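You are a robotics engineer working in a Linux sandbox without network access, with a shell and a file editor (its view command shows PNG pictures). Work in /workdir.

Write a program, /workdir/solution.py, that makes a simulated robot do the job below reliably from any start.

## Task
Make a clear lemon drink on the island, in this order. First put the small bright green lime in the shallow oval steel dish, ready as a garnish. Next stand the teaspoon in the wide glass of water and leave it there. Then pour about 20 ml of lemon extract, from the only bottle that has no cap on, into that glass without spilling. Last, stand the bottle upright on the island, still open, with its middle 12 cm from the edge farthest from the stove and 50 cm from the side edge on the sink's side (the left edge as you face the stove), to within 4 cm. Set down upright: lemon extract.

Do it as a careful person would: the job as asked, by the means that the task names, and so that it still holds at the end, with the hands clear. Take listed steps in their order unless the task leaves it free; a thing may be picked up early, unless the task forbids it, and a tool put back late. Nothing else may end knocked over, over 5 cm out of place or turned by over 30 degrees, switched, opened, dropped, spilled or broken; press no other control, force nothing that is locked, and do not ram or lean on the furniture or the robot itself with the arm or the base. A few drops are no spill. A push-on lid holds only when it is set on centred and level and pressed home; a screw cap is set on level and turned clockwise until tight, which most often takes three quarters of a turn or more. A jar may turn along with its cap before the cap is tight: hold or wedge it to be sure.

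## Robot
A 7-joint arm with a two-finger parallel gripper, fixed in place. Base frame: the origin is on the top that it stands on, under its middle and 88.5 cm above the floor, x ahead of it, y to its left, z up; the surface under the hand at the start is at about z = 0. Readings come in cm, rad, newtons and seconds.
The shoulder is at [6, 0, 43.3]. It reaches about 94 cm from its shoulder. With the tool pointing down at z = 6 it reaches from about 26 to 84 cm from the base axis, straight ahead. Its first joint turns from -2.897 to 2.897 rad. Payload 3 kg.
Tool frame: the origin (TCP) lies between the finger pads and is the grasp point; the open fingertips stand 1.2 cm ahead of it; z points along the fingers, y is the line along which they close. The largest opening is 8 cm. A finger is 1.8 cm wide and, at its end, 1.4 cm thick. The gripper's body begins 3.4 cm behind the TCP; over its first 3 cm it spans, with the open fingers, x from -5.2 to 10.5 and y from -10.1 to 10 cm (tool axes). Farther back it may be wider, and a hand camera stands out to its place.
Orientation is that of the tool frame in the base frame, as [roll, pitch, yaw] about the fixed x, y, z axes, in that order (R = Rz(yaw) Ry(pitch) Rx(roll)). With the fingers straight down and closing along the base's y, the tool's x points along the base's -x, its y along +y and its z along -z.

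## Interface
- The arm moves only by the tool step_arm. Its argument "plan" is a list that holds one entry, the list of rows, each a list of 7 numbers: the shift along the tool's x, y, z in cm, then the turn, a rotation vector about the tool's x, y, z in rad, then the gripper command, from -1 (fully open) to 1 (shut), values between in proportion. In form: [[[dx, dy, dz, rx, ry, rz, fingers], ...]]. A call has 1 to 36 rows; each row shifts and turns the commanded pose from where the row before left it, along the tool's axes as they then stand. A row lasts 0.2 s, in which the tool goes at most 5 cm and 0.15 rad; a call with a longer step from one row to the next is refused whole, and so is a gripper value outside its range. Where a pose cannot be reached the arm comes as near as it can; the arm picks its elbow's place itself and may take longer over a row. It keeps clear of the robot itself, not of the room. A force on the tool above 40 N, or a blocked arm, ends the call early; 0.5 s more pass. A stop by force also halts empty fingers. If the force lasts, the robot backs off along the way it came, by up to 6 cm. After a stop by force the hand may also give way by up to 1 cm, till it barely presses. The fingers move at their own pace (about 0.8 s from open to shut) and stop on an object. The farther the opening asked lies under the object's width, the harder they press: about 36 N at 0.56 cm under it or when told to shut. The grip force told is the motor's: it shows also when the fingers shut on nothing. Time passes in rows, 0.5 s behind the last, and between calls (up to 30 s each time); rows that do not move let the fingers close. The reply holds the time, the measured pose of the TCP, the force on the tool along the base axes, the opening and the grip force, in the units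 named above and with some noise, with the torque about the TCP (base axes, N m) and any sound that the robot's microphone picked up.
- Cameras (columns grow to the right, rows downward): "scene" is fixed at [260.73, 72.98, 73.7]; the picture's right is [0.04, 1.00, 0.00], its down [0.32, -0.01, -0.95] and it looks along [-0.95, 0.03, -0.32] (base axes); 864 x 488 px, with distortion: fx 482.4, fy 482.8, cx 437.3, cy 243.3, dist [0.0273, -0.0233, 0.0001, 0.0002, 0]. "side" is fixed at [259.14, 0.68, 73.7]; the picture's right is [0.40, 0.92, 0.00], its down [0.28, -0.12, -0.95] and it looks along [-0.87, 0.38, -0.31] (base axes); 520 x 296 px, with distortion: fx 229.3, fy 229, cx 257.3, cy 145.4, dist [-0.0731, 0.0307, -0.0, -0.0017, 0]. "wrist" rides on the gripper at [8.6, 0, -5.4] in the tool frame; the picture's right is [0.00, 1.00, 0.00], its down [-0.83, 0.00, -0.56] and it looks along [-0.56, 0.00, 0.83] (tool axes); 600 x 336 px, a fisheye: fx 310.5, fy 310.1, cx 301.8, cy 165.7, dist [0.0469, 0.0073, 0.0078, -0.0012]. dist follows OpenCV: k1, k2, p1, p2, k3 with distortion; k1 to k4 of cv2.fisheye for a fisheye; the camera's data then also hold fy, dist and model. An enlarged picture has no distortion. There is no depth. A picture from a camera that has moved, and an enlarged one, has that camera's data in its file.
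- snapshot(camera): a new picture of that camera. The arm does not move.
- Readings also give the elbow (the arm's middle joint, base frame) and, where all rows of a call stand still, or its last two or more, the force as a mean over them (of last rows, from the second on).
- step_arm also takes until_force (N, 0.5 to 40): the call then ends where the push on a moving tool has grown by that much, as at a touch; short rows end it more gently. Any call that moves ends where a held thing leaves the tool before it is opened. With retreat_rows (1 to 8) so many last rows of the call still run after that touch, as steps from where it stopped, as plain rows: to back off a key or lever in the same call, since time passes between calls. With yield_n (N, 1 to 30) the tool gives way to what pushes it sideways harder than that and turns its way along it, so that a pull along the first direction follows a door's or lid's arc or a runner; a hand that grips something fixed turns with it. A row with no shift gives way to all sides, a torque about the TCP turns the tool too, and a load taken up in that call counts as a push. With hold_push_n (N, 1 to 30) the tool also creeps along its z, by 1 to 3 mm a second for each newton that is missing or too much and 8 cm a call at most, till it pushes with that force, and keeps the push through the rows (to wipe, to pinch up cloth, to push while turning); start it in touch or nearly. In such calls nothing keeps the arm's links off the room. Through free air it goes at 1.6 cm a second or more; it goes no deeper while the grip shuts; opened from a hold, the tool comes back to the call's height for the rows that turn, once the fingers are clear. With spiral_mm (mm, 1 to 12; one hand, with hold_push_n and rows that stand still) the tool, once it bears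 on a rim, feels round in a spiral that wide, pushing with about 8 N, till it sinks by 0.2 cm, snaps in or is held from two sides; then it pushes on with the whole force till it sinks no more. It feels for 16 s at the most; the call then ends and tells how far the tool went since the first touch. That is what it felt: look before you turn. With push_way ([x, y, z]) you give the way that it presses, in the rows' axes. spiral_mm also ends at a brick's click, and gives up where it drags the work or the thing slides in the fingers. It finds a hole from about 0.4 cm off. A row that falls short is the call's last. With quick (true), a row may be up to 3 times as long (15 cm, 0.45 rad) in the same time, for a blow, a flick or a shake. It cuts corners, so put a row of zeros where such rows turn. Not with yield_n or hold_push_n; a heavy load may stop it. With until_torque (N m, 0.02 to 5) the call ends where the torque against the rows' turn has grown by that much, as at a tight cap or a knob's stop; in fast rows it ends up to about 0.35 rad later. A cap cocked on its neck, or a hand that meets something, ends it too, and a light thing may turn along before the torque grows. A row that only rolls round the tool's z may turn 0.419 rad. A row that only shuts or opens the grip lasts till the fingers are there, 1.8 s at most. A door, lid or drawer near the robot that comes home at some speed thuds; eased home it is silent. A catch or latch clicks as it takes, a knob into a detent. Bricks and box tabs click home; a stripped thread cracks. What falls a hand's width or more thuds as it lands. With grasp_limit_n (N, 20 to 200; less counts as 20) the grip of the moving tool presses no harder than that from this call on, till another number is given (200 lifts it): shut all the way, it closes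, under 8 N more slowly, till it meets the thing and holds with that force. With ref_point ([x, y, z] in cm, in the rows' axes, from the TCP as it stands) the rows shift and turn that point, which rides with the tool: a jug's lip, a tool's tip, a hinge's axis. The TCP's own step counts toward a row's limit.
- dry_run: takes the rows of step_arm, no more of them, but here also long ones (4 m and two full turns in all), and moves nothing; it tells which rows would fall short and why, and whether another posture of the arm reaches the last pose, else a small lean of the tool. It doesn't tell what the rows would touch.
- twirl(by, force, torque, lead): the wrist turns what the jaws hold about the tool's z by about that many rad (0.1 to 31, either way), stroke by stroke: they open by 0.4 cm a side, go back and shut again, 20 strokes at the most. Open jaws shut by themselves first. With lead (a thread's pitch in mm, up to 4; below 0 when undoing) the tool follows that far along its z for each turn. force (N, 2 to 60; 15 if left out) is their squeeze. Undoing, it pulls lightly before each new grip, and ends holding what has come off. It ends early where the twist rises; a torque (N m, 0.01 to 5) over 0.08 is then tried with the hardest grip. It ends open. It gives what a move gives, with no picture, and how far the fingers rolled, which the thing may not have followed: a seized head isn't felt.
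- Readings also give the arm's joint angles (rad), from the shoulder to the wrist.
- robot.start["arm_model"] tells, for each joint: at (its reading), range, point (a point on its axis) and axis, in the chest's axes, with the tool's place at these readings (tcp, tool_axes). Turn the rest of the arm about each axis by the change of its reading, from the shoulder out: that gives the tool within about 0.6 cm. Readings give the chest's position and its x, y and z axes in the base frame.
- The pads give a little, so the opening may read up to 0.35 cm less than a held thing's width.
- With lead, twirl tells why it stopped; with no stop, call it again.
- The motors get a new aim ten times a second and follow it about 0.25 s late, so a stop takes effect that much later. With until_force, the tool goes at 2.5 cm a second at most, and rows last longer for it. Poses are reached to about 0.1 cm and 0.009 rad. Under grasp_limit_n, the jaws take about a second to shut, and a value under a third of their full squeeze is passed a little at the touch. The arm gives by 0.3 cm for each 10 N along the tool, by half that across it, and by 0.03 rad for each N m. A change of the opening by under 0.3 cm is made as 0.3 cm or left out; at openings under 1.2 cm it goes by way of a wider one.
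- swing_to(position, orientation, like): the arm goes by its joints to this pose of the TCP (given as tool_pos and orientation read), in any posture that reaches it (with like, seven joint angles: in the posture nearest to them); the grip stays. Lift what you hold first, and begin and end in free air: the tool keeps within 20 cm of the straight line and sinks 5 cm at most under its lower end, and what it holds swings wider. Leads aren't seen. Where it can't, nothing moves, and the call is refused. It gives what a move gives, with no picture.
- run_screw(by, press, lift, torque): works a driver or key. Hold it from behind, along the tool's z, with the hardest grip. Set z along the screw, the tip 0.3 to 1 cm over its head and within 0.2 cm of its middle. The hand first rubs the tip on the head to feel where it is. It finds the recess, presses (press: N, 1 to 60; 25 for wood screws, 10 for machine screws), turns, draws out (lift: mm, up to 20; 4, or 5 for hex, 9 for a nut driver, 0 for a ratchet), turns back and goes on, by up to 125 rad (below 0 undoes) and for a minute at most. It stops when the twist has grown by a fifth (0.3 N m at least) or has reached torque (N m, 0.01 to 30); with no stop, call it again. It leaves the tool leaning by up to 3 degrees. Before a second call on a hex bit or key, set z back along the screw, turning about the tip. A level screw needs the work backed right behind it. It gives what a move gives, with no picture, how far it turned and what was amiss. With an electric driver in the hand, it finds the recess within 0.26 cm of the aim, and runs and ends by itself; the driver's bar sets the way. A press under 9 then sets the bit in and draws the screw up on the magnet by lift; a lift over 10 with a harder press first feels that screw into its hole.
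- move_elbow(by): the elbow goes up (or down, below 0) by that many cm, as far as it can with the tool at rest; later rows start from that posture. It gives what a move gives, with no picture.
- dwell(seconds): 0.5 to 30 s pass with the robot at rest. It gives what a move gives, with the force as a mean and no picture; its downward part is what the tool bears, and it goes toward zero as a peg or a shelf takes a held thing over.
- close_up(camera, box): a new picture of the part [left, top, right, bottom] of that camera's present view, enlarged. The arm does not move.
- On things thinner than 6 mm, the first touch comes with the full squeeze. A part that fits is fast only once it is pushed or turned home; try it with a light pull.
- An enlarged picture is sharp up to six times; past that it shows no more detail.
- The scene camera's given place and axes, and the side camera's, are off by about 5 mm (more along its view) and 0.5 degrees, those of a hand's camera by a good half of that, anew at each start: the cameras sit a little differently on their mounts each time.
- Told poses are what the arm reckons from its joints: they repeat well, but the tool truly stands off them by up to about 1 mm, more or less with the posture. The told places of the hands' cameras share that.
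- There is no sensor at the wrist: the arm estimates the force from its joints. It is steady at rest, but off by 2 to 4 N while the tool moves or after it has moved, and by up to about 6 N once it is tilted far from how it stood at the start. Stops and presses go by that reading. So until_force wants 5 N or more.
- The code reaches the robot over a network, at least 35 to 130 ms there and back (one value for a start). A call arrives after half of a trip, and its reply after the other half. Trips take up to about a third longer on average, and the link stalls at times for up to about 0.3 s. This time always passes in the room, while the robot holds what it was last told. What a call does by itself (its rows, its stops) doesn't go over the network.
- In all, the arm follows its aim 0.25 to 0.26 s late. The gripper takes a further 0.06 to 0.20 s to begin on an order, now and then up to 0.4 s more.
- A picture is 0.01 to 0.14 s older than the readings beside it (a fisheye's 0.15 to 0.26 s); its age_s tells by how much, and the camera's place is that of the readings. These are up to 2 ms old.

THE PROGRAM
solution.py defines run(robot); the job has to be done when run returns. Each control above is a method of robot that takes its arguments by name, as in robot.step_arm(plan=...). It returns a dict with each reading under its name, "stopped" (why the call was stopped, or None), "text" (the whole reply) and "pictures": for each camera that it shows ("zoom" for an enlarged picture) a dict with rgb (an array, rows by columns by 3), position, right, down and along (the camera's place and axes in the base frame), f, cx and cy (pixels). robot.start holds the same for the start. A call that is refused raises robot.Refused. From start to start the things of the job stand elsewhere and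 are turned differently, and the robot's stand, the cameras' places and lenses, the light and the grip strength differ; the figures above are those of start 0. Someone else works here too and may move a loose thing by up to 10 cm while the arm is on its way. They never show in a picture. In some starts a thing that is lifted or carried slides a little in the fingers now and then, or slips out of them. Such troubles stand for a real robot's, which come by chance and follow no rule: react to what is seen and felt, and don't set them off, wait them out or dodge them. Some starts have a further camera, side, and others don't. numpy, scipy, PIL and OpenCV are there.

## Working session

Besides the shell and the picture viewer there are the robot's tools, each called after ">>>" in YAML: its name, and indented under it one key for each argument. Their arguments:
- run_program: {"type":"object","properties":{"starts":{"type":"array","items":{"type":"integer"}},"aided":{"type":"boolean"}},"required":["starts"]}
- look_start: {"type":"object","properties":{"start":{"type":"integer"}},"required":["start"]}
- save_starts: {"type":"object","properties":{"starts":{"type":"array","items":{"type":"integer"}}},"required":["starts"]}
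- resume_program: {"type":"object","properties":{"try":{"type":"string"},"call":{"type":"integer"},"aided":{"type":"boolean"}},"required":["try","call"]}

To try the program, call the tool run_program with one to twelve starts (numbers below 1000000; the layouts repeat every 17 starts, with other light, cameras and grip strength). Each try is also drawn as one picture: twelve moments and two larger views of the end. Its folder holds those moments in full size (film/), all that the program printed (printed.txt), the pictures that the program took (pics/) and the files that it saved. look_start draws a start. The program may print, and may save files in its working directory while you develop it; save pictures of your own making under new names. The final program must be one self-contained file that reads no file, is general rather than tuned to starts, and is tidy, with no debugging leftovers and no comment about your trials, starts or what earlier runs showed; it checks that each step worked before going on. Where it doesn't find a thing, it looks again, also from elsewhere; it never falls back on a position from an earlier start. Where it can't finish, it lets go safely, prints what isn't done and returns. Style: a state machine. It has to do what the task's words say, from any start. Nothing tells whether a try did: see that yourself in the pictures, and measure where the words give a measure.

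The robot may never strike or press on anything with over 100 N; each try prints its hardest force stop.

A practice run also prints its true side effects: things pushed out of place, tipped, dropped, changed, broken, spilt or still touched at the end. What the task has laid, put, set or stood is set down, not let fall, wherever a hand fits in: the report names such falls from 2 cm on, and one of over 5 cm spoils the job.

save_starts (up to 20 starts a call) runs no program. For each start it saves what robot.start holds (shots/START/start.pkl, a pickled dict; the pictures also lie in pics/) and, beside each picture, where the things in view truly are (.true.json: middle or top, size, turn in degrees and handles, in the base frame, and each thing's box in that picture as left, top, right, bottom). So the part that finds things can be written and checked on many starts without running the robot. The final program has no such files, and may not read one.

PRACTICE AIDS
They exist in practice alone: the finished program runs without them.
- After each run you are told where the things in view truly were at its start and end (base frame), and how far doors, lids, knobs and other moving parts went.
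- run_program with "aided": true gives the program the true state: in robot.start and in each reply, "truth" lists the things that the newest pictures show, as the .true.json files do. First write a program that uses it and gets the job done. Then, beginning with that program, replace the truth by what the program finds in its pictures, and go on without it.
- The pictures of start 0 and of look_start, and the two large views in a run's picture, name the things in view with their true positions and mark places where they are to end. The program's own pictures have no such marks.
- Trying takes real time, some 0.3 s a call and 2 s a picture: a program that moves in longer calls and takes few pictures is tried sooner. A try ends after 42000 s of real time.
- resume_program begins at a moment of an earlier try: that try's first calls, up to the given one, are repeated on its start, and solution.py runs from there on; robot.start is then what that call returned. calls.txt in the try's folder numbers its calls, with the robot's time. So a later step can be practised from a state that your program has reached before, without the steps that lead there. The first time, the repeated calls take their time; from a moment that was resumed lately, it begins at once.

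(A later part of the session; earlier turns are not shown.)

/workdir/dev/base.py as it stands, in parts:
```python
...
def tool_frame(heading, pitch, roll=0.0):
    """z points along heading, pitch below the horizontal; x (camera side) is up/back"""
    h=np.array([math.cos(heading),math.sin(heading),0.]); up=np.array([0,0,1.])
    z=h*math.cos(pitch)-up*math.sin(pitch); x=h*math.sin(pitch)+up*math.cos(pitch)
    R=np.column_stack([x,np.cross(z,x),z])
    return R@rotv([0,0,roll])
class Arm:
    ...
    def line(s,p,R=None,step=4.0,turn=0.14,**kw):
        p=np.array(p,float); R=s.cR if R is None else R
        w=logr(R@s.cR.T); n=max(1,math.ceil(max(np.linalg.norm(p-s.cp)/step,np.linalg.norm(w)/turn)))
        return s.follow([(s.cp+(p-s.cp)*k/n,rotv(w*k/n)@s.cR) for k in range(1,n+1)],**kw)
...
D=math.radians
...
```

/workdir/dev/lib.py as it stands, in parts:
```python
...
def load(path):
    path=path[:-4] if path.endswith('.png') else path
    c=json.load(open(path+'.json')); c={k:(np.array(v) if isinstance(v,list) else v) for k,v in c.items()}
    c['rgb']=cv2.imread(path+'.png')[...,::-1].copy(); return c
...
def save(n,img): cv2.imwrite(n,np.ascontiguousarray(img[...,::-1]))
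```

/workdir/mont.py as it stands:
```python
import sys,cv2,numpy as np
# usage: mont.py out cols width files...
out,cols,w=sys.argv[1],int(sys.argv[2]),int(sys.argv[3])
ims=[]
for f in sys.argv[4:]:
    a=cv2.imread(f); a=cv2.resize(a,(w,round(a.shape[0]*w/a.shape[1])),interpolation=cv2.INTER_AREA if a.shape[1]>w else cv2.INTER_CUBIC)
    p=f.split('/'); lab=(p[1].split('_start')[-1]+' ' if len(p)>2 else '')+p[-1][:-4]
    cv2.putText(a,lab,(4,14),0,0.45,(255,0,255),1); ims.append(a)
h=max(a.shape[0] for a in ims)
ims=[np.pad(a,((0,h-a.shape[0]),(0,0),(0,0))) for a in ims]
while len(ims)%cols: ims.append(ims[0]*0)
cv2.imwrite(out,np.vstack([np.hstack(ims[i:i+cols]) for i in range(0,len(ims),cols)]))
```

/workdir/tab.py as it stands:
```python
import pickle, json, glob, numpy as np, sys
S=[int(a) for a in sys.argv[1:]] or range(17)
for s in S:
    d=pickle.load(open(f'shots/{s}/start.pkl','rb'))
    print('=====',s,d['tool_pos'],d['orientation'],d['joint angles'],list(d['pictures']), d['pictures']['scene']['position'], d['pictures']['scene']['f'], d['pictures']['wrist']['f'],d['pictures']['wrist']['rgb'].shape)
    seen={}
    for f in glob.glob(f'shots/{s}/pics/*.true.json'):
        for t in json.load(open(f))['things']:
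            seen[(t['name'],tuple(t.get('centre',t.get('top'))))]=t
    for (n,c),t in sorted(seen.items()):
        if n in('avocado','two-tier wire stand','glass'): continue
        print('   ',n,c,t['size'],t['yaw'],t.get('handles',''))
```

View /workdir/v/m.png

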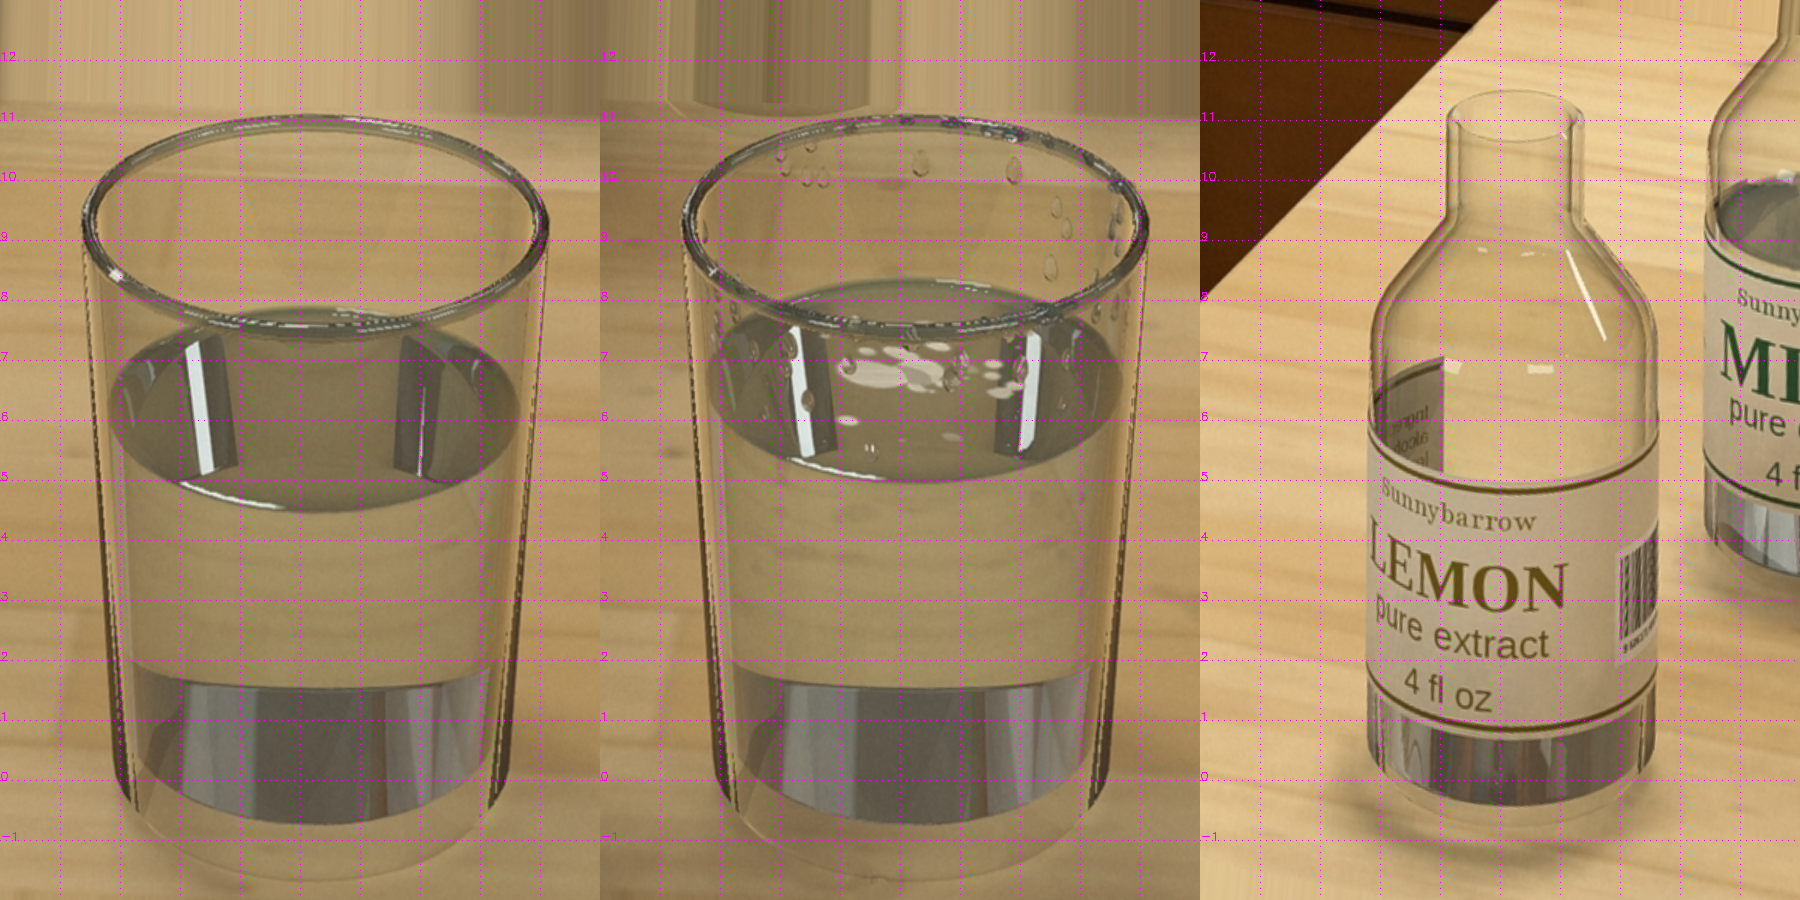

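```bash
cd /workdir
cat > dev/e3.py <<'E'
CAM=np.array([8.6,0,-5.4])
def run(robot):
    a=Arm(robot); log={}; T={}
    def snap(tag):
        r=robot.snapshot(camera='wrist'); log[tag]=r['pictures']['wrist']
        for t in r['truth']: T[(t['name'],tuple(t.get('centre',t.get('top'))))]=t
        log[tag]['truth']=r['truth']
    def view(c,h,p):
        R=tool_frame(D(h),D(p)); a.line(np.array(c)-R@CAM,R,step=4.8)
    V=[(8,-38,70),(-12,-56,70),(10,-62,70),(32,-58,70),(48,-50,80),(62,-26,80),(46,-28,70),(27,-32,70)]
    for i,(x,y,p) in enumerate(V):
        view([x,y,45],180,p); snap(f's{i}')
    get=lambda n:[t for k,t in T.items() if k[0]==n][-1]
    for n,tag in (('lemon extract bottle','bottle'),('tasting glass','glass')):
        c=np.array(get(n)['centre'])
        view([c[0]-3,c[1],32],180,60); snap(tag+'0')
        view([c[0]-14,c[1],29],180,85); snap(tag+'1')
    pickle.dump(log,open('log.pkl','wb'))
E
cat dev/base.py dev/kin.py dev/e3.py > solution.py
```

```text
(no output)
```

>>> run_program:
  starts: [0,1,2,3,4,5]
  aided: true

```text
start 0: the program ran to its end; ended at 24 s after 24 calls; force stops 0; side effects: none; picture: runs/004_start0/film.png
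truly, at the start (base frame, cm): lime middle [40.8, -44.6, 2.3], turned -50.0 degrees; steel spoon rest middle [49.7, -65.0, 0.9], turned -180.0 degrees; teaspoon middle [61.1, -48.1, 0.7], turned -18.0 degrees; glass top [23.0, -49.9, 0.9], turned -145.0 degrees; two-tier wire stand middle [164.2, 146.5, 18.1], turned 0.0 degrees; lemon extract bottle middle [0.7, -60.0, 5.4], turned 75.0 degrees; tasting glass middle [23.0, -49.9, 4.6], turned -145.0 degrees; island top top [48.1, -27.5, 0.0], turned 0.0 degrees; avocado middle [35.7, -28.3, 5.7], turned 0.0 degrees; avocado middle [41.1, -24.0, 6.0], turned 0.0 degrees; vanilla extract bottle cap middle [10.5, -46.2, 10.3], turned -3.0 degrees; avocado middle [52.2, -29.0, 5.6], turned 0.0 degrees; avocado middle [48.5, -17.1, 5.3], turned 0.0 degrees; vanilla extract bottle middle [10.5, -46.2, 5.4], turned -3.0 degrees; avocado middle [42.6, -9.5, 6.4], turned 0.0 degrees; banana bunch middle [21.8, -11.5, 5.0], turned 0.0 degrees
truly, at the end (base frame, cm): lime middle [40.8, -44.6, 2.3], turned -50.0 degrees; steel spoon rest middle [49.7, -65.0, 0.9], turned -180.0 degrees; teaspoon middle [61.1, -48.1, 0.7], turned -18.0 degrees; glass top [23.0, -49.9, 0.9], turned -145.0 degrees; two-tier wire stand middle [164.2, 146.5, 18.1], turned 0.0 degrees; lemon extract bottle middle [0.7, -60.0, 5.4], turned 75.0 degrees; tasting glass middle [23.0, -49.9, 4.6], turned -145.0 degrees; vanilla extract bottle cap middle [10.5, -46.2, 10.3], turned -3.0 degrees; mint extract bottle cap middle [2.5, -47.0, 10.3], turned 6.0 degrees; vanilla extract bottle middle [10.5, -46.2, 5.4], turned -3.0 degrees; mint extract bottle middle [2.5, -47.0, 5.4], turned 6.0 degrees; avocado middle [35.7, -28.3, 5.7], turned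 0.0 degrees; lemon extract bottle cap middle [-5.0, -65.0, 0.7], turned 0.0 degrees; avocado middle [41.1, -24.0, 6.0], turned 0.0 degrees; banana bunch middle [21.8, -11.5, 5.0], turned 0.0 degrees; avocado middle [52.2, -29.0, 5.6], turned 0.0 degrees

start 1: the program ran to its end; ended at 24 s after 24 calls; force stops 0; side effects: none; picture: runs/004_start1/film.png
truly, at the start (base frame, cm): lime middle [41.4, -44.1, 2.3], turned 167.0 degrees; steel spoon rest middle [71.1, -53.1, 0.9], turned 96.0 degrees; teaspoon middle [51.1, -44.7, 0.7], turned -113.0 degrees; glass top [13.6, -46.3, 0.9], turned -89.0 degrees; two-tier wire stand middle [164.2, 156.5, 18.1], turned 0.0 degrees; lemon extract bottle middle [1.0, -60.8, 5.4], turned 121.0 degrees; tasting glass middle [13.6, -46.3, 4.6], turned -89.0 degrees; mint extract bottle cap middle [2.5, -37.0, 10.3], turned 6.0 degrees; vanilla extract bottle cap middle [10.5, -36.2, 10.3], turned -3.0 degrees; mint extract bottle middle [2.5, -37.0, 5.4], turned 6.0 degrees; vanilla extract bottle middle [10.5, -36.2, 5.4], turned -3.0 degrees; lemon extract bottle cap middle [-5.0, -55.0, 0.7], turned 0.0 degrees
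truly, at the end (base frame, cm): lime middle [41.4, -44.1, 2.3], turned 167.0 degrees; steel spoon rest middle [71.1, -53.1, 0.9], turned 96.0 degrees; teaspoon middle [51.1, -44.7, 0.7], turned -113.0 degrees; glass top [13.6, -46.3, 0.9], turned -89.0 degrees; two-tier wire stand middle [164.2, 156.5, 18.1], turned 0.0 degrees; lemon extract bottle middle [1.0, -60.8, 5.4], turned 121.0 degrees; tasting glass middle [13.6, -46.3, 4.6], turned -89.0 degrees; vanilla extract bottle cap middle [10.5, -36.2, 10.3], turned -3.0 degrees; mint extract bottle cap middle [2.5, -37.0, 10.3], turned 6.0 degrees; vanilla extract bottle middle [10.5, -36.2, 5.4], turned -3.0 degrees; mint extract bottle middle [2.5, -37.0, 5.4], turned 6.0 degrees; lemon extract bottle cap middle [-5.0, -55.0, 0.7], turned 0.0 degrees; left island drawer middle [23.9, -41.0, -14.4], slid to 0.0 (shut 0.0, open 38.0); avocado middle [35.7, -18.3, 5.7], turned 0.0 degrees
truly, parts that move: left island drawer slides from 0 (shut) to 380 (open) mm: 0 at the start, 0 to 0 on the way, 0 at the end

start 2: the program ran to its end; ended at 26 s after 24 calls; force stops 0; side effects: none; picture: runs/004_start2/film.png
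truly, at the start (base frame, cm): lime middle [31.6, -46.3, 2.3], turned 164.0 degrees; steel spoon rest middle [75.8, -48.6, 0.9], turned 28.0 degrees; teaspoon middle [47.3, -20.1, 0.7], turned -158.0 degrees; glass top [26.2, -37.9, 0.9], turned -89.0 degrees; two-tier wire stand middle [164.2, 166.5, 18.1], turned 0.0 degrees; lemon extract bottle middle [1.4, -40.1, 5.4], turned -47.0 degrees; tasting glass middle [26.2, -37.9, 4.6], turned -89.0 degrees; island top top [48.1, -7.5, 0.0], turned 0.0 degrees; avocado middle [41.1, -4.0, 6.0], turned 0.0 degrees; avocado middle [35.7, -8.3, 5.7], turned 0.0 degrees; avocado middle [52.2, -9.0, 5.6], turned 0.0 degrees; avocado middle [48.5, 2.9, 5.3], turned 0.0 degrees; avocado middle [42.6, 10.5, 6.4], turned 0.0 degrees; avocado middle [57.7, 0.6, 6.0], turned 0.0 degrees; avocado middle [50.6, 9.5, 6.2], turned 0.0 degrees; orange middle [35.8, 13.8, 6.0], turned 0.0 degrees
truly, at the end (base frame, cm): lime middle [31.6, -46.3, 2.3], turned 164.0 degrees; steel spoon rest middle [75.8, -48.6, 0.9], turned 28.0 degrees; teaspoon middle [47.3, -20.1, 0.7], turned -158.0 degrees; glass top [26.2, -37.9, 0.9], turned -89.0 degrees; two-tier wire stand middle [164.2, 166.5, 18.1], turned 0.0 degrees; lemon extract bottle middle [1.4, -40.1, 5.4], turned -47.0 degrees; tasting glass middle [26.2, -37.9, 4.6], turned -89.0 degrees; island top top [48.1, -7.5, 0.0], turned 0.0 degrees; vanilla extract bottle cap middle [10.5, -26.2, 10.3], turned -3.0 degrees; vanilla extract bottle middle [10.5, -26.2, 5.4], turned -3.0 degrees; mint extract bottle cap middle [2.5, -27.0, 10.3], turned 6.0 degrees; mint extract bottle middle [2.5, -27.0, 5.4], turned 6.0 degrees; lemon extract bottle cap middle [-5.0, -45.0,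 0.7], turned 0.0 degrees; avocado middle [35.7, -8.3, 5.7], turned 0.0 degrees; left island drawer middle [23.9, -31.0, -14.4], slid to 0.0 (shut 0.0, open 38.0); avocado middle [41.1, -4.0, 6.0], turned 0.0 degrees
truly, parts that move: left island drawer slides from 0 (shut) to 380 (open) mm: 0 at the start, 0 to 0 on the way, 0 at the end

start 3: the program ran to its end; ended at 23 s after 24 calls; force stops 0; side effects: none; picture: runs/004_start3/film.png
truly, at the start (base frame, cm): lime middle [11.7, -44.1, 2.3], turned -119.0 degrees; steel spoon rest middle [69.9, -55.2, 0.9], turned 43.0 degrees; teaspoon middle [62.4, -30.4, 0.7], turned -41.0 degrees; glass top [12.1, -60.6, 0.9], turned 159.0 degrees; two-tier wire stand middle [164.2, 156.5, 18.1], turned 0.0 degrees; lemon extract bottle middle [1.4, -57.5, 5.4], turned 119.0 degrees; tasting glass middle [12.1, -60.6, 4.6], turned 159.0 degrees; mint extract bottle cap middle [2.5, -37.0, 10.3], turned 6.0 degrees; vanilla extract bottle cap middle [10.5, -36.2, 10.3], turned -3.0 degrees; mint extract bottle middle [2.5, -37.0, 5.4], turned 6.0 degrees; vanilla extract bottle middle [10.5, -36.2, 5.4], turned -3.0 degrees; lemon extract bottle cap middle [-5.0, -55.0, 0.7], turned 0.0 degrees
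truly, at the end (base frame, cm): lime middle [11.7, -44.1, 2.3], turned -119.0 degrees; steel spoon rest middle [69.9, -55.2, 0.9], turned 43.0 degrees; teaspoon middle [62.4, -30.4, 0.7], turned -41.0 degrees; glass top [12.1, -60.6, 0.9], turned 159.0 degrees; two-tier wire stand middle [164.2, 156.5, 18.1], turned 0.0 degrees; lemon extract bottle middle [1.4, -57.5, 5.4], turned 119.0 degrees; tasting glass middle [12.1, -60.6, 4.6], turned 159.0 degrees; lemon extract bottle cap middle [-5.0, -55.0, 0.7], turned 0.0 degrees; mint extract bottle cap middle [2.5, -37.0, 10.3], turned 6.0 degrees; vanilla extract bottle cap middle [10.5, -36.2, 10.3], turned -3.0 degrees; mint extract bottle middle [2.5, -37.0, 5.4], turned 6.0 degrees; vanilla extract bottle middle [10.5, -36.2, 5.4], turned -3.0 degrees

start 4: the program ran to its end; ended at 25 s after 24 calls; force stops 0; side effects: none; picture: runs/004_start4/film.png
truly, at the start (base frame, cm): lime middle [17.7, -32.2, 2.3], turned 14.0 degrees; steel spoon rest middle [73.9, -52.7, 0.9], turned -118.0 degrees; teaspoon middle [47.4, -35.9, 0.7], turned 0.0 degrees; glass top [19.4, -57.6, 0.9], turned 129.0 degrees; two-tier wire stand middle [164.2, 156.5, 18.1], turned 0.0 degrees; lemon extract bottle middle [1.7, -46.3, 5.4], turned -38.0 degrees; tasting glass middle [19.4, -57.6, 4.6], turned 129.0 degrees; island top top [48.1, -17.5, 0.0], turned 0.0 degrees; vanilla extract bottle cap middle [10.5, -36.2, 10.3], turned -3.0 degrees; mint extract bottle cap middle [2.5, -37.0, 10.3], turned 6.0 degrees; vanilla extract bottle middle [10.5, -36.2, 5.4], turned -3.0 degrees; avocado middle [35.7, -18.3, 5.7], turned 0.0 degrees; mint extract bottle middle [2.5, -37.0, 5.4], turned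 6.0 degrees; avocado middle [41.1, -14.0, 6.0], turned 0.0 degrees; avocado middle [52.2, -19.0, 5.6], turned 0.0 degrees
truly, at the end (base frame, cm): lime middle [17.7, -32.2, 2.3], turned 14.0 degrees; steel spoon rest middle [73.9, -52.7, 0.9], turned -118.0 degrees; teaspoon middle [47.4, -35.9, 0.7], turned 0.0 degrees; glass top [19.4, -57.6, 0.9], turned 129.0 degrees; two-tier wire stand middle [164.2, 156.5, 18.1], turned 0.0 degrees; lemon extract bottle middle [1.7, -46.3, 5.4], turned -38.0 degrees; tasting glass middle [19.4, -57.6, 4.6], turned 129.0 degrees; island top top [48.1, -17.5, 0.0], turned 0.0 degrees; vanilla extract bottle cap middle [10.5, -36.2, 10.3], turned -3.0 degrees; mint extract bottle cap middle [2.5, -37.0, 10.3], turned 6.0 degrees; vanilla extract bottle middle [10.5, -36.2, 5.4], turned -3.0 degrees; lemon extract bottle cap middle [-5.0, -55.0, 0.7], turned 0.0 degrees; mint extract bottle middle [2.5, -37.0, 5.4], turned 6.0 degrees; left island drawer middle [23.9, -41.0, -14.4], slid to 0.0 (shut 0.0, open 38.0)
truly, parts that move: left island drawer slides from 0 (shut) to 380 (open) mm: 0 at the start, 0 to 0 on the way, 0 at the end

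start 5: the program ran to its end; ended at 25 s after 24 calls; force stops 0; side effects: none; picture: runs/004_start5/film.png
truly, at the start (base frame, cm): lime middle [17.6, -16.6, 2.3], turned -9.0 degrees; steel spoon rest middle [80.6, -40.4, 0.9], turned 42.0 degrees; teaspoon middle [46.9, -36.7, 0.7], turned -173.0 degrees; glass top [17.3, -41.8, 0.9], turned -142.0 degrees; two-tier wire stand middle [164.2, 166.5, 18.1], turned 0.0 degrees; lemon extract bottle middle [5.6, -49.5, 5.4], turned 93.0 degrees; tasting glass middle [17.3, -41.8, 4.6], turned -142.0 degrees; island top top [48.1, -7.5, 0.0], turned 0.0 degrees; vanilla extract bottle cap middle [10.5, -26.2, 10.3], turned -3.0 degrees; mint extract bottle cap middle [2.5, -27.0, 10.3], turned 6.0 degrees; vanilla extract bottle middle [10.5, -26.2, 5.4], turned -3.0 degrees; mint extract bottle middle [2.5, -27.0, 5.4], turned 6.0 degrees; avocado middle [35.7, -8.3, 5.7], turned 0.0 degrees
truly, at the end (base frame, cm): lime middle [17.6, -16.6, 2.3], turned -9.0 degrees; steel spoon rest middle [80.6, -40.4, 0.9], turned 42.0 degrees; teaspoon middle [46.9, -36.7, 0.7], turned -173.0 degrees; glass top [17.3, -41.8, 0.9], turned -142.0 degrees; two-tier wire stand middle [164.2, 166.5, 18.1], turned 0.0 degrees; lemon extract bottle middle [5.6, -49.5, 5.4], turned 93.0 degrees; tasting glass middle [17.3, -41.8, 4.6], turned -142.0 degrees; vanilla extract bottle cap middle [10.5, -26.2, 10.3], turned -3.0 degrees; mint extract bottle cap middle [2.5, -27.0, 10.3], turned 6.0 degrees; vanilla extract bottle middle [10.5, -26.2, 5.4], turned -3.0 degrees; mint extract bottle middle [2.5, -27.0, 5.4], turned 6.0 degrees; lemon extract bottle cap middle [-5.0, -45.0, 0.7], turned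 0.0 degrees; avocado middle [35.7, -8.3, 5.7], turned 0.0 degrees
```

```bash
cd /workdir; cat runs/004_*/printed.txt; R=runs/004_start5/pics; python3 mont.py v/m.png 3 600 $(ls $R/*wrist.png | tail -12)
```

```text
(no output)
```

View /workdir/v/m.png

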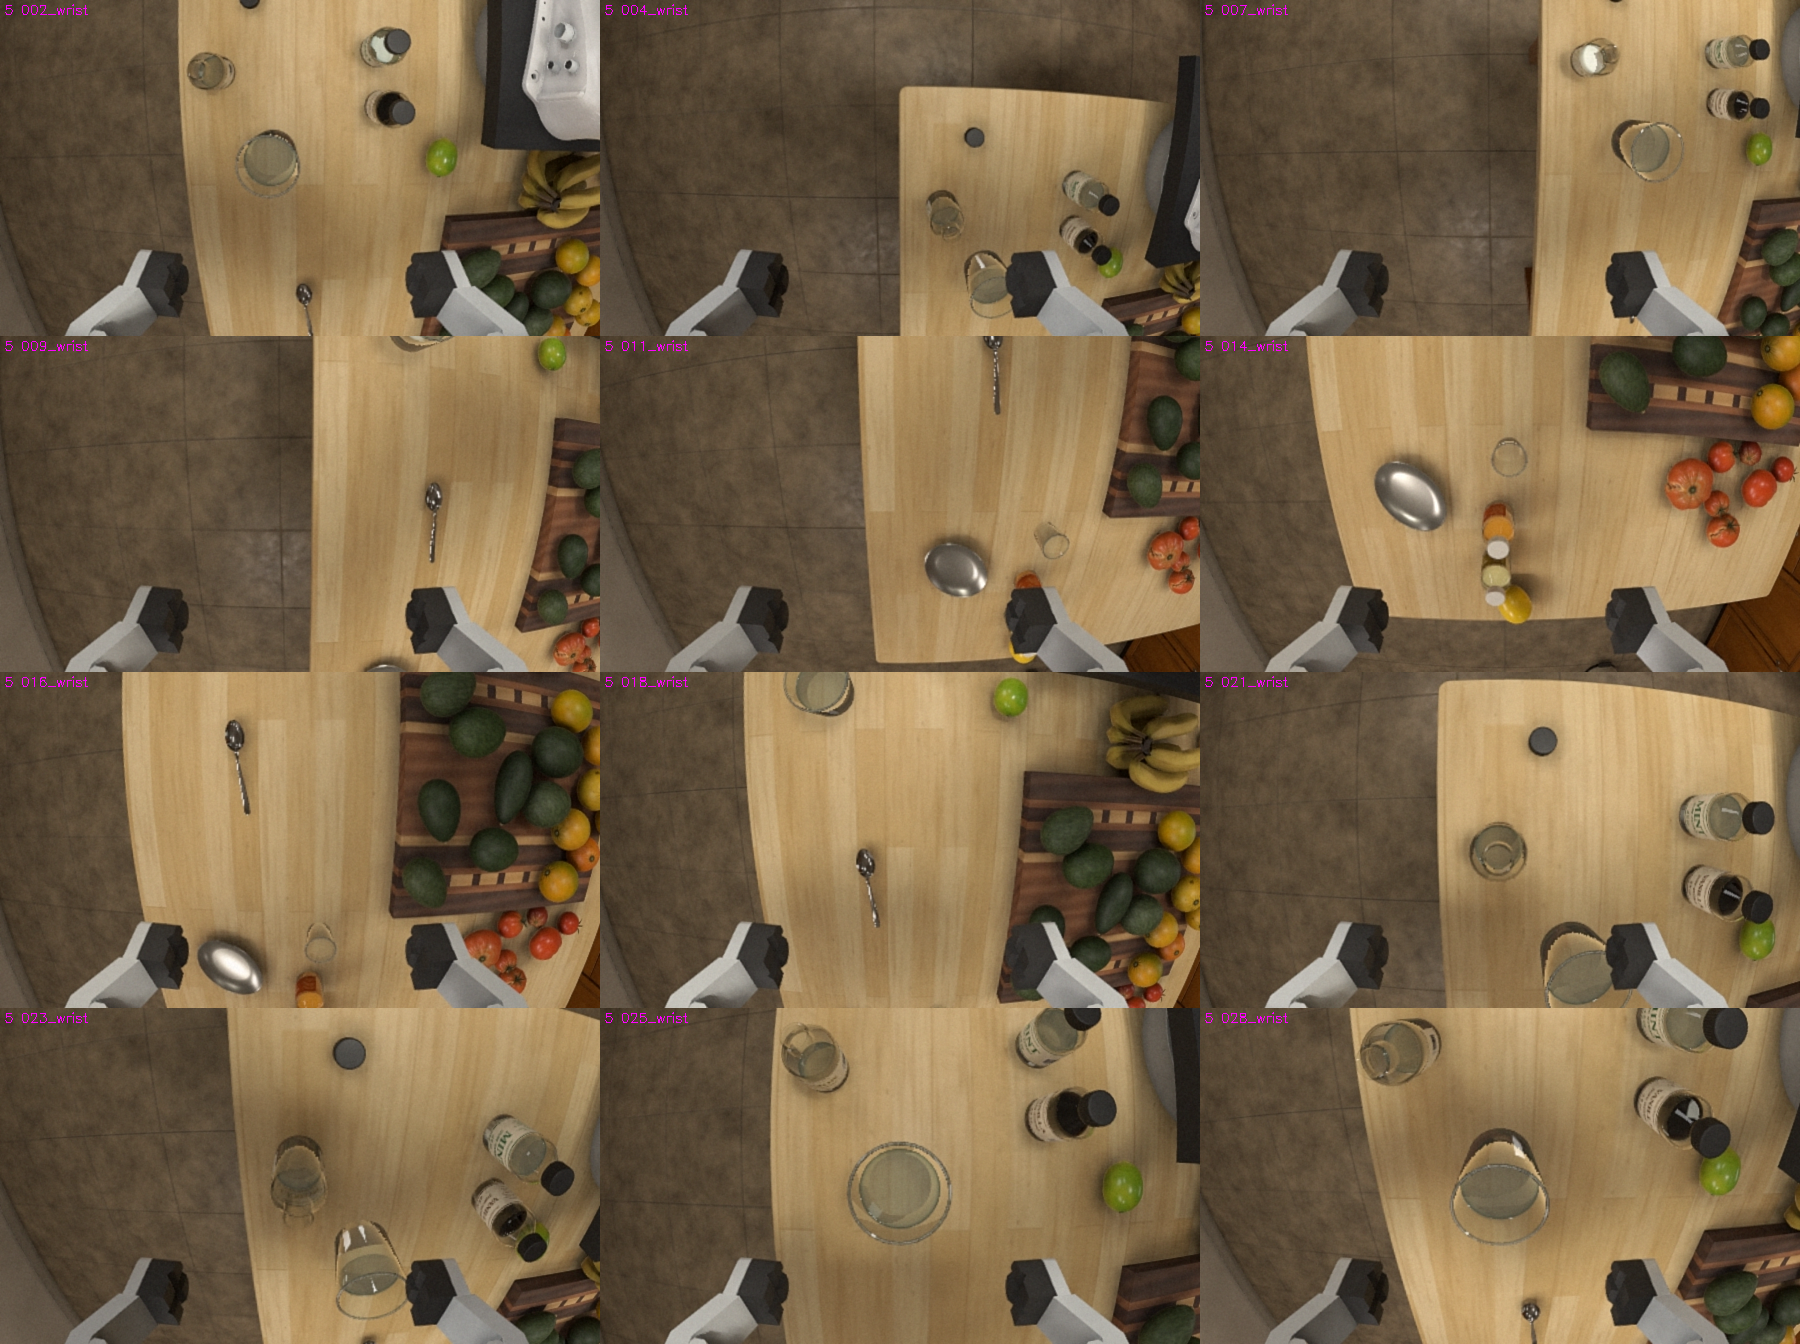

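>>> run_program:
  starts: [7,8,10,12,13,14,15]
  aided: true

```text
start 7: the program ran to its end; ended at 23 s after 24 calls; force stops 0; side effects: none; picture: runs/005_start7/film.png
truly, at the start (base frame, cm): lime middle [32.2, -51.5, 2.3], turned -175.0 degrees; steel spoon rest middle [53.2, -62.4, 0.9], turned 131.0 degrees; teaspoon middle [52.2, -47.4, 0.7], turned -157.0 degrees; glass top [23.9, -67.9, 0.9], turned -130.0 degrees; two-tier wire stand middle [164.2, 146.5, 18.1], turned 0.0 degrees; lemon extract bottle middle [7.4, -65.0, 5.4], turned -42.0 degrees; tasting glass middle [23.9, -67.9, 4.6], turned -130.0 degrees; island top top [48.1, -27.5, 0.0], turned 0.0 degrees; vanilla extract bottle cap middle [10.5, -46.2, 10.3], turned -3.0 degrees; avocado middle [35.7, -28.3, 5.7], turned 0.0 degrees; avocado middle [41.1, -24.0, 6.0], turned 0.0 degrees; vanilla extract bottle middle [10.5, -46.2, 5.4], turned -3.0 degrees; mint extract bottle cap middle [2.5, -47.0, 10.3], turned 6.0 degrees; avocado middle [52.2, -29.0, 5.6], turned 0.0 degrees; mint extract bottle middle [2.5, -47.0, 5.4], turned 6.0 degrees; avocado middle [48.5, -17.1, 5.3], turned 0.0 degrees
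truly, at the end (base frame, cm): lime middle [32.2, -51.5, 2.3], turned -175.0 degrees; steel spoon rest middle [53.2, -62.4, 0.9], turned 131.0 degrees; teaspoon middle [52.2, -47.4, 0.7], turned -157.0 degrees; glass top [23.9, -67.9, 0.9], turned -130.0 degrees; two-tier wire stand middle [164.2, 146.5, 18.1], turned 0.0 degrees; lemon extract bottle middle [7.4, -65.0, 5.4], turned -42.0 degrees; tasting glass middle [23.9, -67.9, 4.6], turned -130.0 degrees; island top top [48.1, -27.5, 0.0], turned 0.0 degrees; vanilla extract bottle cap middle [10.5, -46.2, 10.3], turned -3.0 degrees; mint extract bottle cap middle [2.5, -47.0, 10.3], turned 6.0 degrees; vanilla extract bottle middle [10.5, -46.2, 5.4], turned -3.0 degrees; lemon extract bottle cap middle [-5.0, -65.0, 0.7], turned 0.0 degrees; mint extract bottle middle [2.5, -47.0, 5.4], turned 6.0 degrees; left island drawer middle [23.9, -51.0, -14.4], slid to 0.0 (shut 0.0, open 38.0)
truly, parts that move: left island drawer slides from 0 (shut) to 380 (open) mm: 0 at the start, 0 to 0 on the way, 0 at the end

start 8: the program ran to its end; ended at 26 s after 24 calls; force stops 0; side effects: none; picture: runs/005_start8/film.png
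truly, at the start (base frame, cm): lime middle [15.5, -27.4, 2.3], turned -44.0 degrees; steel spoon rest middle [57.4, -52.4, 0.9], turned 0.0 degrees; teaspoon middle [49.7, -39.2, 0.7], turned 113.0 degrees; glass top [26.9, -53.9, 0.9], turned -29.0 degrees; two-tier wire stand middle [164.2, 151.5, 18.1], turned 0.0 degrees; lemon extract bottle middle [-0.3, -51.2, 5.4], turned -5.0 degrees; tasting glass middle [26.9, -53.9, 4.6], turned -29.0 degrees; island top top [48.1, -22.5, 0.0], turned 0.0 degrees; avocado middle [41.1, -19.0, 6.0], turned 0.0 degrees; avocado middle [35.7, -23.3, 5.7], turned 0.0 degrees; avocado middle [52.2, -24.0, 5.6], turned 0.0 degrees; avocado middle [48.5, -12.1, 5.3], turned 0.0 degrees; avocado middle [57.7, -14.4, 6.0], turned 0.0 degrees; avocado middle [42.6, -4.5, 6.4], turned 0.0 degrees; avocado middle [50.6, -5.5, 6.2], turned 0.0 degrees; avocado middle [62.9, -24.8, 5.6], turned 0.0 degrees
truly, at the end (base frame, cm): lime middle [15.5, -27.4, 2.3], turned -44.0 degrees; steel spoon rest middle [57.4, -52.4, 0.9], turned 0.0 degrees; teaspoon middle [49.7, -39.2, 0.7], turned 113.0 degrees; glass top [26.9, -53.9, 0.9], turned -29.0 degrees; two-tier wire stand middle [164.2, 151.5, 18.1], turned 0.0 degrees; lemon extract bottle middle [-0.3, -51.2, 5.4], turned -5.0 degrees; tasting glass middle [26.9, -53.9, 4.6], turned -29.0 degrees; island top top [48.1, -22.5, 0.0], turned 0.0 degrees; vanilla extract bottle cap middle [10.5, -41.2, 10.3], turned -3.0 degrees; vanilla extract bottle middle [10.5, -41.2, 5.4], turned -3.0 degrees; mint extract bottle cap middle [2.5, -42.0, 10.3], turned 6.0 degrees; mint extract bottle middle [2.5, -42.0, 5.4], turned 6.0 degrees; lemon extract bottle cap middle [-5.0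, -60.0, 0.7], turned 0.0 degrees; avocado middle [35.7, -23.3, 5.7], turned 0.0 degrees; left island drawer middle [23.9, -46.0, -14.4], slid to 0.0 (shut 0.0, open 38.0); avocado middle [41.1, -19.0, 6.0], turned 0.0 degrees
truly, parts that move: left island drawer slides from 0 (shut) to 380 (open) mm: 0 at the start, 0 to 0 on the way, 0 at the end

start 10: the program ran to its end; ended at 24 s after 24 calls; force stops 0; side effects: none; picture: runs/005_start10/film.png
truly, at the start (base frame, cm): lime middle [21.3, -28.3, 2.3], turned -12.0 degrees; steel spoon rest middle [58.6, -52.7, 0.9], turned 66.0 degrees; teaspoon middle [46.5, -44.4, 0.7], turned -105.0 degrees; glass top [26.3, -57.3, 0.9], turned 58.0 degrees; two-tier wire stand middle [164.2, 146.5, 18.1], turned 0.0 degrees; lemon extract bottle middle [5.6, -66.6, 5.4], turned -71.0 degrees; tasting glass middle [26.3, -57.3, 4.6], turned 58.0 degrees; mint extract bottle cap middle [2.5, -47.0, 10.3], turned 6.0 degrees; vanilla extract bottle cap middle [10.5, -46.2, 10.3], turned -3.0 degrees; mint extract bottle middle [2.5, -47.0, 5.4], turned 6.0 degrees; vanilla extract bottle middle [10.5, -46.2, 5.4], turned -3.0 degrees; lemon extract bottle cap middle [-5.0, -65.0, 0.7], turned 0.0 degrees
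truly, at the end (base frame, cm): lime middle [21.3, -28.3, 2.3], turned -12.0 degrees; steel spoon rest middle [58.6, -52.7, 0.9], turned 66.0 degrees; teaspoon middle [46.5, -44.4, 0.7], turned -105.0 degrees; glass top [26.3, -57.3, 0.9], turned 58.0 degrees; two-tier wire stand middle [164.2, 146.5, 18.1], turned 0.0 degrees; lemon extract bottle middle [5.6, -66.6, 5.4], turned -71.0 degrees; tasting glass middle [26.3, -57.3, 4.6], turned 58.0 degrees; island top top [48.1, -27.5, 0.0], turned 0.0 degrees; vanilla extract bottle cap middle [10.5, -46.2, 10.3], turned -3.0 degrees; vanilla extract bottle middle [10.5, -46.2, 5.4], turned -3.0 degrees; mint extract bottle cap middle [2.5, -47.0, 10.3], turned 6.0 degrees; mint extract bottle middle [2.5, -47.0, 5.4], turned 6.0 degrees; lemon extract bottle cap middle [-5.0, -65.0, 0.7], turned 0.0 degrees; avocado middle [35.7, -28.3, 5.7], turned 0.0 degrees; left island drawer middle [23.9, -51.0, -14.4], slid to 0.0 (shut 0.0, open 38.0); avocado middle [41.1, -24.0, 6.0], turned 0.0 degrees
truly, parts that move: left island drawer slides from 0 (shut) to 380 (open) mm: 0 at the start, 0 to 0 on the way, 0 at the end

start 12: the program ran to its end; ended at 24 s after 24 calls; force stops 0; side effects: none; picture: runs/005_start12/film.png
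truly, at the start (base frame, cm): lime middle [21.4, -22.7, 2.3], turned -95.0 degrees; steel spoon rest middle [72.2, -51.4, 0.9], turned -171.0 degrees; teaspoon middle [67.6, -34.6, 0.7], turned 167.0 degrees; glass top [26.1, -45.4, 0.9], turned 134.0 degrees; two-tier wire stand middle [164.2, 166.5, 18.1], turned 0.0 degrees; lemon extract bottle middle [7.7, -42.2, 5.4], turned -84.0 degrees; tasting glass middle [26.1, -45.4, 4.6], turned 134.0 degrees; island top top [48.1, -7.5, 0.0], turned 0.0 degrees; vanilla extract bottle cap middle [10.5, -26.2, 10.3], turned -3.0 degrees; mint extract bottle cap middle [2.5, -27.0, 10.3], turned 6.0 degrees; vanilla extract bottle middle [10.5, -26.2, 5.4], turned -3.0 degrees; mint extract bottle middle [2.5, -27.0, 5.4], turned 6.0 degrees; lemon extract bottle cap middle [-5.0, -45.0, 0.7], turned 0.0 degrees
truly, at the end (base frame, cm): lime middle [21.4, -22.7, 2.3], turned -95.0 degrees; steel spoon rest middle [72.2, -51.4, 0.9], turned -171.0 degrees; teaspoon middle [67.6, -34.6, 0.7], turned 167.0 degrees; glass top [26.1, -45.4, 0.9], turned 134.0 degrees; two-tier wire stand middle [164.2, 166.5, 18.1], turned 0.0 degrees; lemon extract bottle middle [7.7, -42.2, 5.4], turned -84.0 degrees; tasting glass middle [26.1, -45.4, 4.6], turned 134.0 degrees; island top top [48.1, -7.5, 0.0], turned 0.0 degrees; vanilla extract bottle cap middle [10.5, -26.2, 10.3], turned -3.0 degrees; mint extract bottle cap middle [2.5, -27.0, 10.3], turned 6.0 degrees; vanilla extract bottle middle [10.5, -26.2, 5.4], turned -3.0 degrees; mint extract bottle middle [2.5, -27.0, 5.4], turned 6.0 degrees; lemon extract bottle cap middle [-5.0, -45.0, 0.7], turned 0.0 degrees; left island drawer middle [23.9, -31.0, -14.4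], slid to 0.0 (shut 0.0, open 38.0); avocado middle [35.7, -8.3, 5.7], turned 0.0 degrees
truly, parts that move: left island drawer slides from 0 (shut) to 380 (open) mm: 0 at the start, 0 to 0 on the way, 0 at the end

start 13: the program ran to its end; ended at 22 s after 24 calls; force stops 0; side effects: none; picture: runs/005_start13/film.png
truly, at the start (base frame, cm): lime middle [15.8, -60.7, 2.3], turned 96.0 degrees; steel spoon rest middle [54.5, -65.1, 0.9], turned 128.0 degrees; teaspoon middle [78.8, -32.5, 0.7], turned -32.0 degrees; glass top [29.4, -67.2, 0.9], turned 86.0 degrees; two-tier wire stand middle [164.2, 146.5, 18.1], turned 0.0 degrees; lemon extract bottle middle [7.7, -72.7, 5.4], turned -119.0 degrees; tasting glass middle [29.4, -67.2, 4.6], turned 86.0 degrees; island top top [48.1, -27.5, 0.0], turned 0.0 degrees; avocado middle [41.1, -24.0, 6.0], turned 0.0 degrees; avocado middle [48.5, -17.1, 5.3], turned 0.0 degrees; avocado middle [42.6, -9.5, 6.4], turned 0.0 degrees; avocado middle [50.6, -10.5, 6.2], turned 0.0 degrees; avocado middle [35.7, -28.3, 5.7], turned 0.0 degrees; avocado middle [52.2, -29.0, 5.6], turned 0.0 degrees; avocado middle [57.7, -19.4, 6.0], turned 0.0 degrees; orange middle [35.8, -6.2, 6.0], turned 0.0 degrees
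truly, at the end (base frame, cm): lime middle [15.8, -60.7, 2.3], turned 96.0 degrees; steel spoon rest middle [54.5, -65.1, 0.9], turned 128.0 degrees; teaspoon middle [78.8, -32.5, 0.7], turned -32.0 degrees; glass top [29.4, -67.2, 0.9], turned 86.0 degrees; two-tier wire stand middle [164.2, 146.5, 18.1], turned 0.0 degrees; lemon extract bottle middle [7.7, -72.7, 5.4], turned -119.0 degrees; tasting glass middle [29.4, -67.2, 4.6], turned 86.0 degrees; island top top [48.1, -27.5, 0.0], turned 0.0 degrees; vanilla extract bottle cap middle [10.5, -46.2, 10.3], turned -3.0 degrees; vanilla extract bottle middle [10.5, -46.2, 5.4], turned -3.0 degrees; mint extract bottle cap middle [2.5, -47.0, 10.3], turned 6.0 degrees; mint extract bottle middle [2.5, -47.0, 5.4], turned 6.0 degrees; lemon extract bottle cap middle [-5.0, -65.0, 0.7], turned 0.0 degrees; left island drawer middle [23.9, -51.0, -14.4], slid to 0.0 (shut 0.0, open 38.0); avocado middle [35.7, -28.3, 5.7], turned 0.0 degrees
truly, parts that move: left island drawer slides from 0 (shut) to 380 (open) mm: 0 at the start, 0 to 0 on the way, 0 at the end

start 14: the program ran to its end; ended at 25 s after 24 calls; force stops 0; side effects: none; picture: runs/005_start14/film.png
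truly, at the start (base frame, cm): lime middle [31.9, -47.1, 2.3], turned -136.0 degrees; steel spoon rest middle [67.7, -56.3, 0.9], turned 99.0 degrees; teaspoon middle [49.8, -42.8, 0.7], turned -58.0 degrees; glass top [28.1, -57.8, 0.9], turned 105.0 degrees; two-tier wire stand middle [164.2, 151.5, 18.1], turned 0.0 degrees; lemon extract bottle middle [0.8, -66.5, 5.4], turned 45.0 degrees; tasting glass middle [28.1, -57.8, 4.6], turned 105.0 degrees; island top top [48.1, -22.5, 0.0], turned 0.0 degrees; avocado middle [35.7, -23.3, 5.7], turned 0.0 degrees; avocado middle [41.1, -19.0, 6.0], turned 0.0 degrees; avocado middle [52.2, -24.0, 5.6], turned 0.0 degrees; avocado middle [48.5, -12.1, 5.3], turned 0.0 degrees; avocado middle [42.6, -4.5, 6.4], turned 0.0 degrees; avocado middle [57.7, -14.4, 6.0], turned 0.0 degrees; vanilla extract bottle cap middle [10.5, -41.2, 10.3], turned -3.0 degrees; avocado middle [50.6, -5.5, 6.2], turned 0.0 degrees
truly, at the end (base frame, cm): lime middle [31.9, -47.1, 2.3], turned -136.0 degrees; steel spoon rest middle [67.7, -56.3, 0.9], turned 99.0 degrees; teaspoon middle [49.8, -42.8, 0.7], turned -58.0 degrees; glass top [28.1, -57.8, 0.9], turned 105.0 degrees; two-tier wire stand middle [164.2, 151.5, 18.1], turned 0.0 degrees; lemon extract bottle middle [0.8, -66.5, 5.4], turned 45.0 degrees; tasting glass middle [28.1, -57.8, 4.6], turned 105.0 degrees; island top top [48.1, -22.5, 0.0], turned 0.0 degrees; vanilla extract bottle cap middle [10.5, -41.2, 10.3], turned -3.0 degrees; vanilla extract bottle middle [10.5, -41.2, 5.4], turned -3.0 degrees; mint extract bottle cap middle [2.5, -42.0, 10.3], turned 6.0 degrees; mint extract bottle middle [2.5, -42.0, 5.4], turned 6.0 degrees; lemon extract bottle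 cap middle [-5.0, -60.0, 0.7], turned 0.0 degrees; left island drawer middle [23.9, -46.0, -14.4], slid to 0.0 (shut 0.0, open 38.0); avocado middle [35.7, -23.3, 5.7], turned 0.0 degrees
truly, parts that move: left island drawer slides from 0 (shut) to 380 (open) mm: 0 at the start, 0 to 0 on the way, 0 at the end

start 15: the program ran to its end; ended at 27 s after 24 calls; force stops 0; side effects: none; picture: runs/005_start15/film.png
truly, at the start (base frame, cm): lime middle [30.9, -40.4, 2.3], turned 159.0 degrees; steel spoon rest middle [44.7, -44.1, 0.9], turned -133.0 degrees; teaspoon middle [80.6, -26.0, 0.7], turned 33.0 degrees; glass top [27.3, -53.4, 0.9], turned 54.0 degrees; two-tier wire stand middle [164.2, 151.5, 18.1], turned 0.0 degrees; lemon extract bottle middle [4.5, -53.3, 5.4], turned -150.0 degrees; tasting glass middle [27.3, -53.4, 4.6], turned 54.0 degrees; island top top [48.1, -22.5, 0.0], turned 0.0 degrees; avocado middle [50.6, -5.5, 6.2], turned 0.0 degrees; orange middle [54.4, 0.9, 6.0], turned 0.0 degrees; avocado middle [42.6, -4.5, 6.4], turned 0.0 degrees; avocado middle [48.5, -12.1, 5.3], turned 0.0 degrees; avocado middle [57.7, -14.4, 6.0], turned 0.0 degrees; orange middle [63.4, 0.5, 6.1], turned 0.0 degrees; orange middle [47.6, 6.1, 5.9], turned 0.0 degrees; orange middle [58.8, 5.8, 5.7], turned 0.0 degrees
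truly, at the end (base frame, cm): lime middle [30.9, -40.4, 2.3], turned 159.0 degrees; steel spoon rest middle [44.7, -44.1, 0.9], turned -133.0 degrees; teaspoon middle [80.6, -26.0, 0.7], turned 33.0 degrees; glass top [27.3, -53.4, 0.9], turned 54.0 degrees; two-tier wire stand middle [164.2, 151.5, 18.1], turned 0.0 degrees; lemon extract bottle middle [4.5, -53.3, 5.4], turned -150.0 degrees; tasting glass middle [27.3, -53.4, 4.6], turned 54.0 degrees; island top top [48.1, -22.5, 0.0], turned 0.0 degrees; vanilla extract bottle cap middle [10.5, -41.2, 10.3], turned -3.0 degrees; vanilla extract bottle middle [10.5, -41.2, 5.4], turned -3.0 degrees; mint extract bottle cap middle [2.5, -42.0, 10.3], turned 6.0 degrees; mint extract bottle middle [2.5, -42.0, 5.4], turned 6.0 degrees; lemon extract bottle cap middle [-5.0, -60.0, 0.7], turned 0.0 degrees; avocado middle [35.7, -23.3, 5.7], turned 0.0 degrees; avocado middle [41.1, -19.0, 6.0], turned 0.0 degrees
```

```bash
cd /workdir; cat runs/00[45]_*/printed.txt; cat > t3.py <<'E'
import sys,glob; sys.path.insert(0,'dev')
from lib import *
L={int(f.split('start')[1].split('/')[0]):pickle.load(open(f,'rb')) for f in glob.glob('runs/00[45]_*/log.pkl')}
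rows=[]
for s,k in ((0,'s0'),(10,'s0'),(12,'s0'),(14,'s0'),(13,'s5')):
    c=L[s][k]; l=np.log(cv2.GaussianBlur(c['rgb'].astype(np.float32),(0,0),0.8)+4)
    u=l[...,0]-l[...,1]; v=l[...,1]-l[...,2]; b=l[...,1]
    m=(b>np.percentile(b,60))&(u>0.03)&(v>0.15)
    u0,v0,b0=[np.median(x[m]) for x in (u,v,b)]; print(s,u0,v0,np.exp(b0),[np.percentile(x[m],[5,95]) for x in (u,v,b)])
    g=lambda x:np.repeat(np.clip(128+x*128,0,255).astype(np.uint8)[...,None],3,2)
    rows.append(np.hstack([c['rgb'],g((u-u0)/0.15),g((v-v0)/0.3)]))
save('v/m.png',np.vstack(rows))
E
python3 t3.py
```

```text
0 0.101753235 0.28082514 166.28906 [array([0.08, 0.13]), array([0.23, 0.35]), array([5.02, 5.27])]
10 0.19570732 0.3296671 142.54317 [array([0.16, 0.22]), array([0.29, 0.4 ]), array([4.87, 5.08])]
12 0.10089803 0.2885437 166.71254 [array([0.08, 0.13]), array([0.24, 0.35]), array([4.99, 5.25])]
14 0.1058507 0.29648924 207.04146 [array([0.08, 0.13]), array([0.26, 0.36]), array([5.23, 5.46])]
13 0.1448555 0.34938002 157.9276 [array([0.12, 0.17]), array([0.31, 0.4 ]), array([4.98, 5.2 ])]
```

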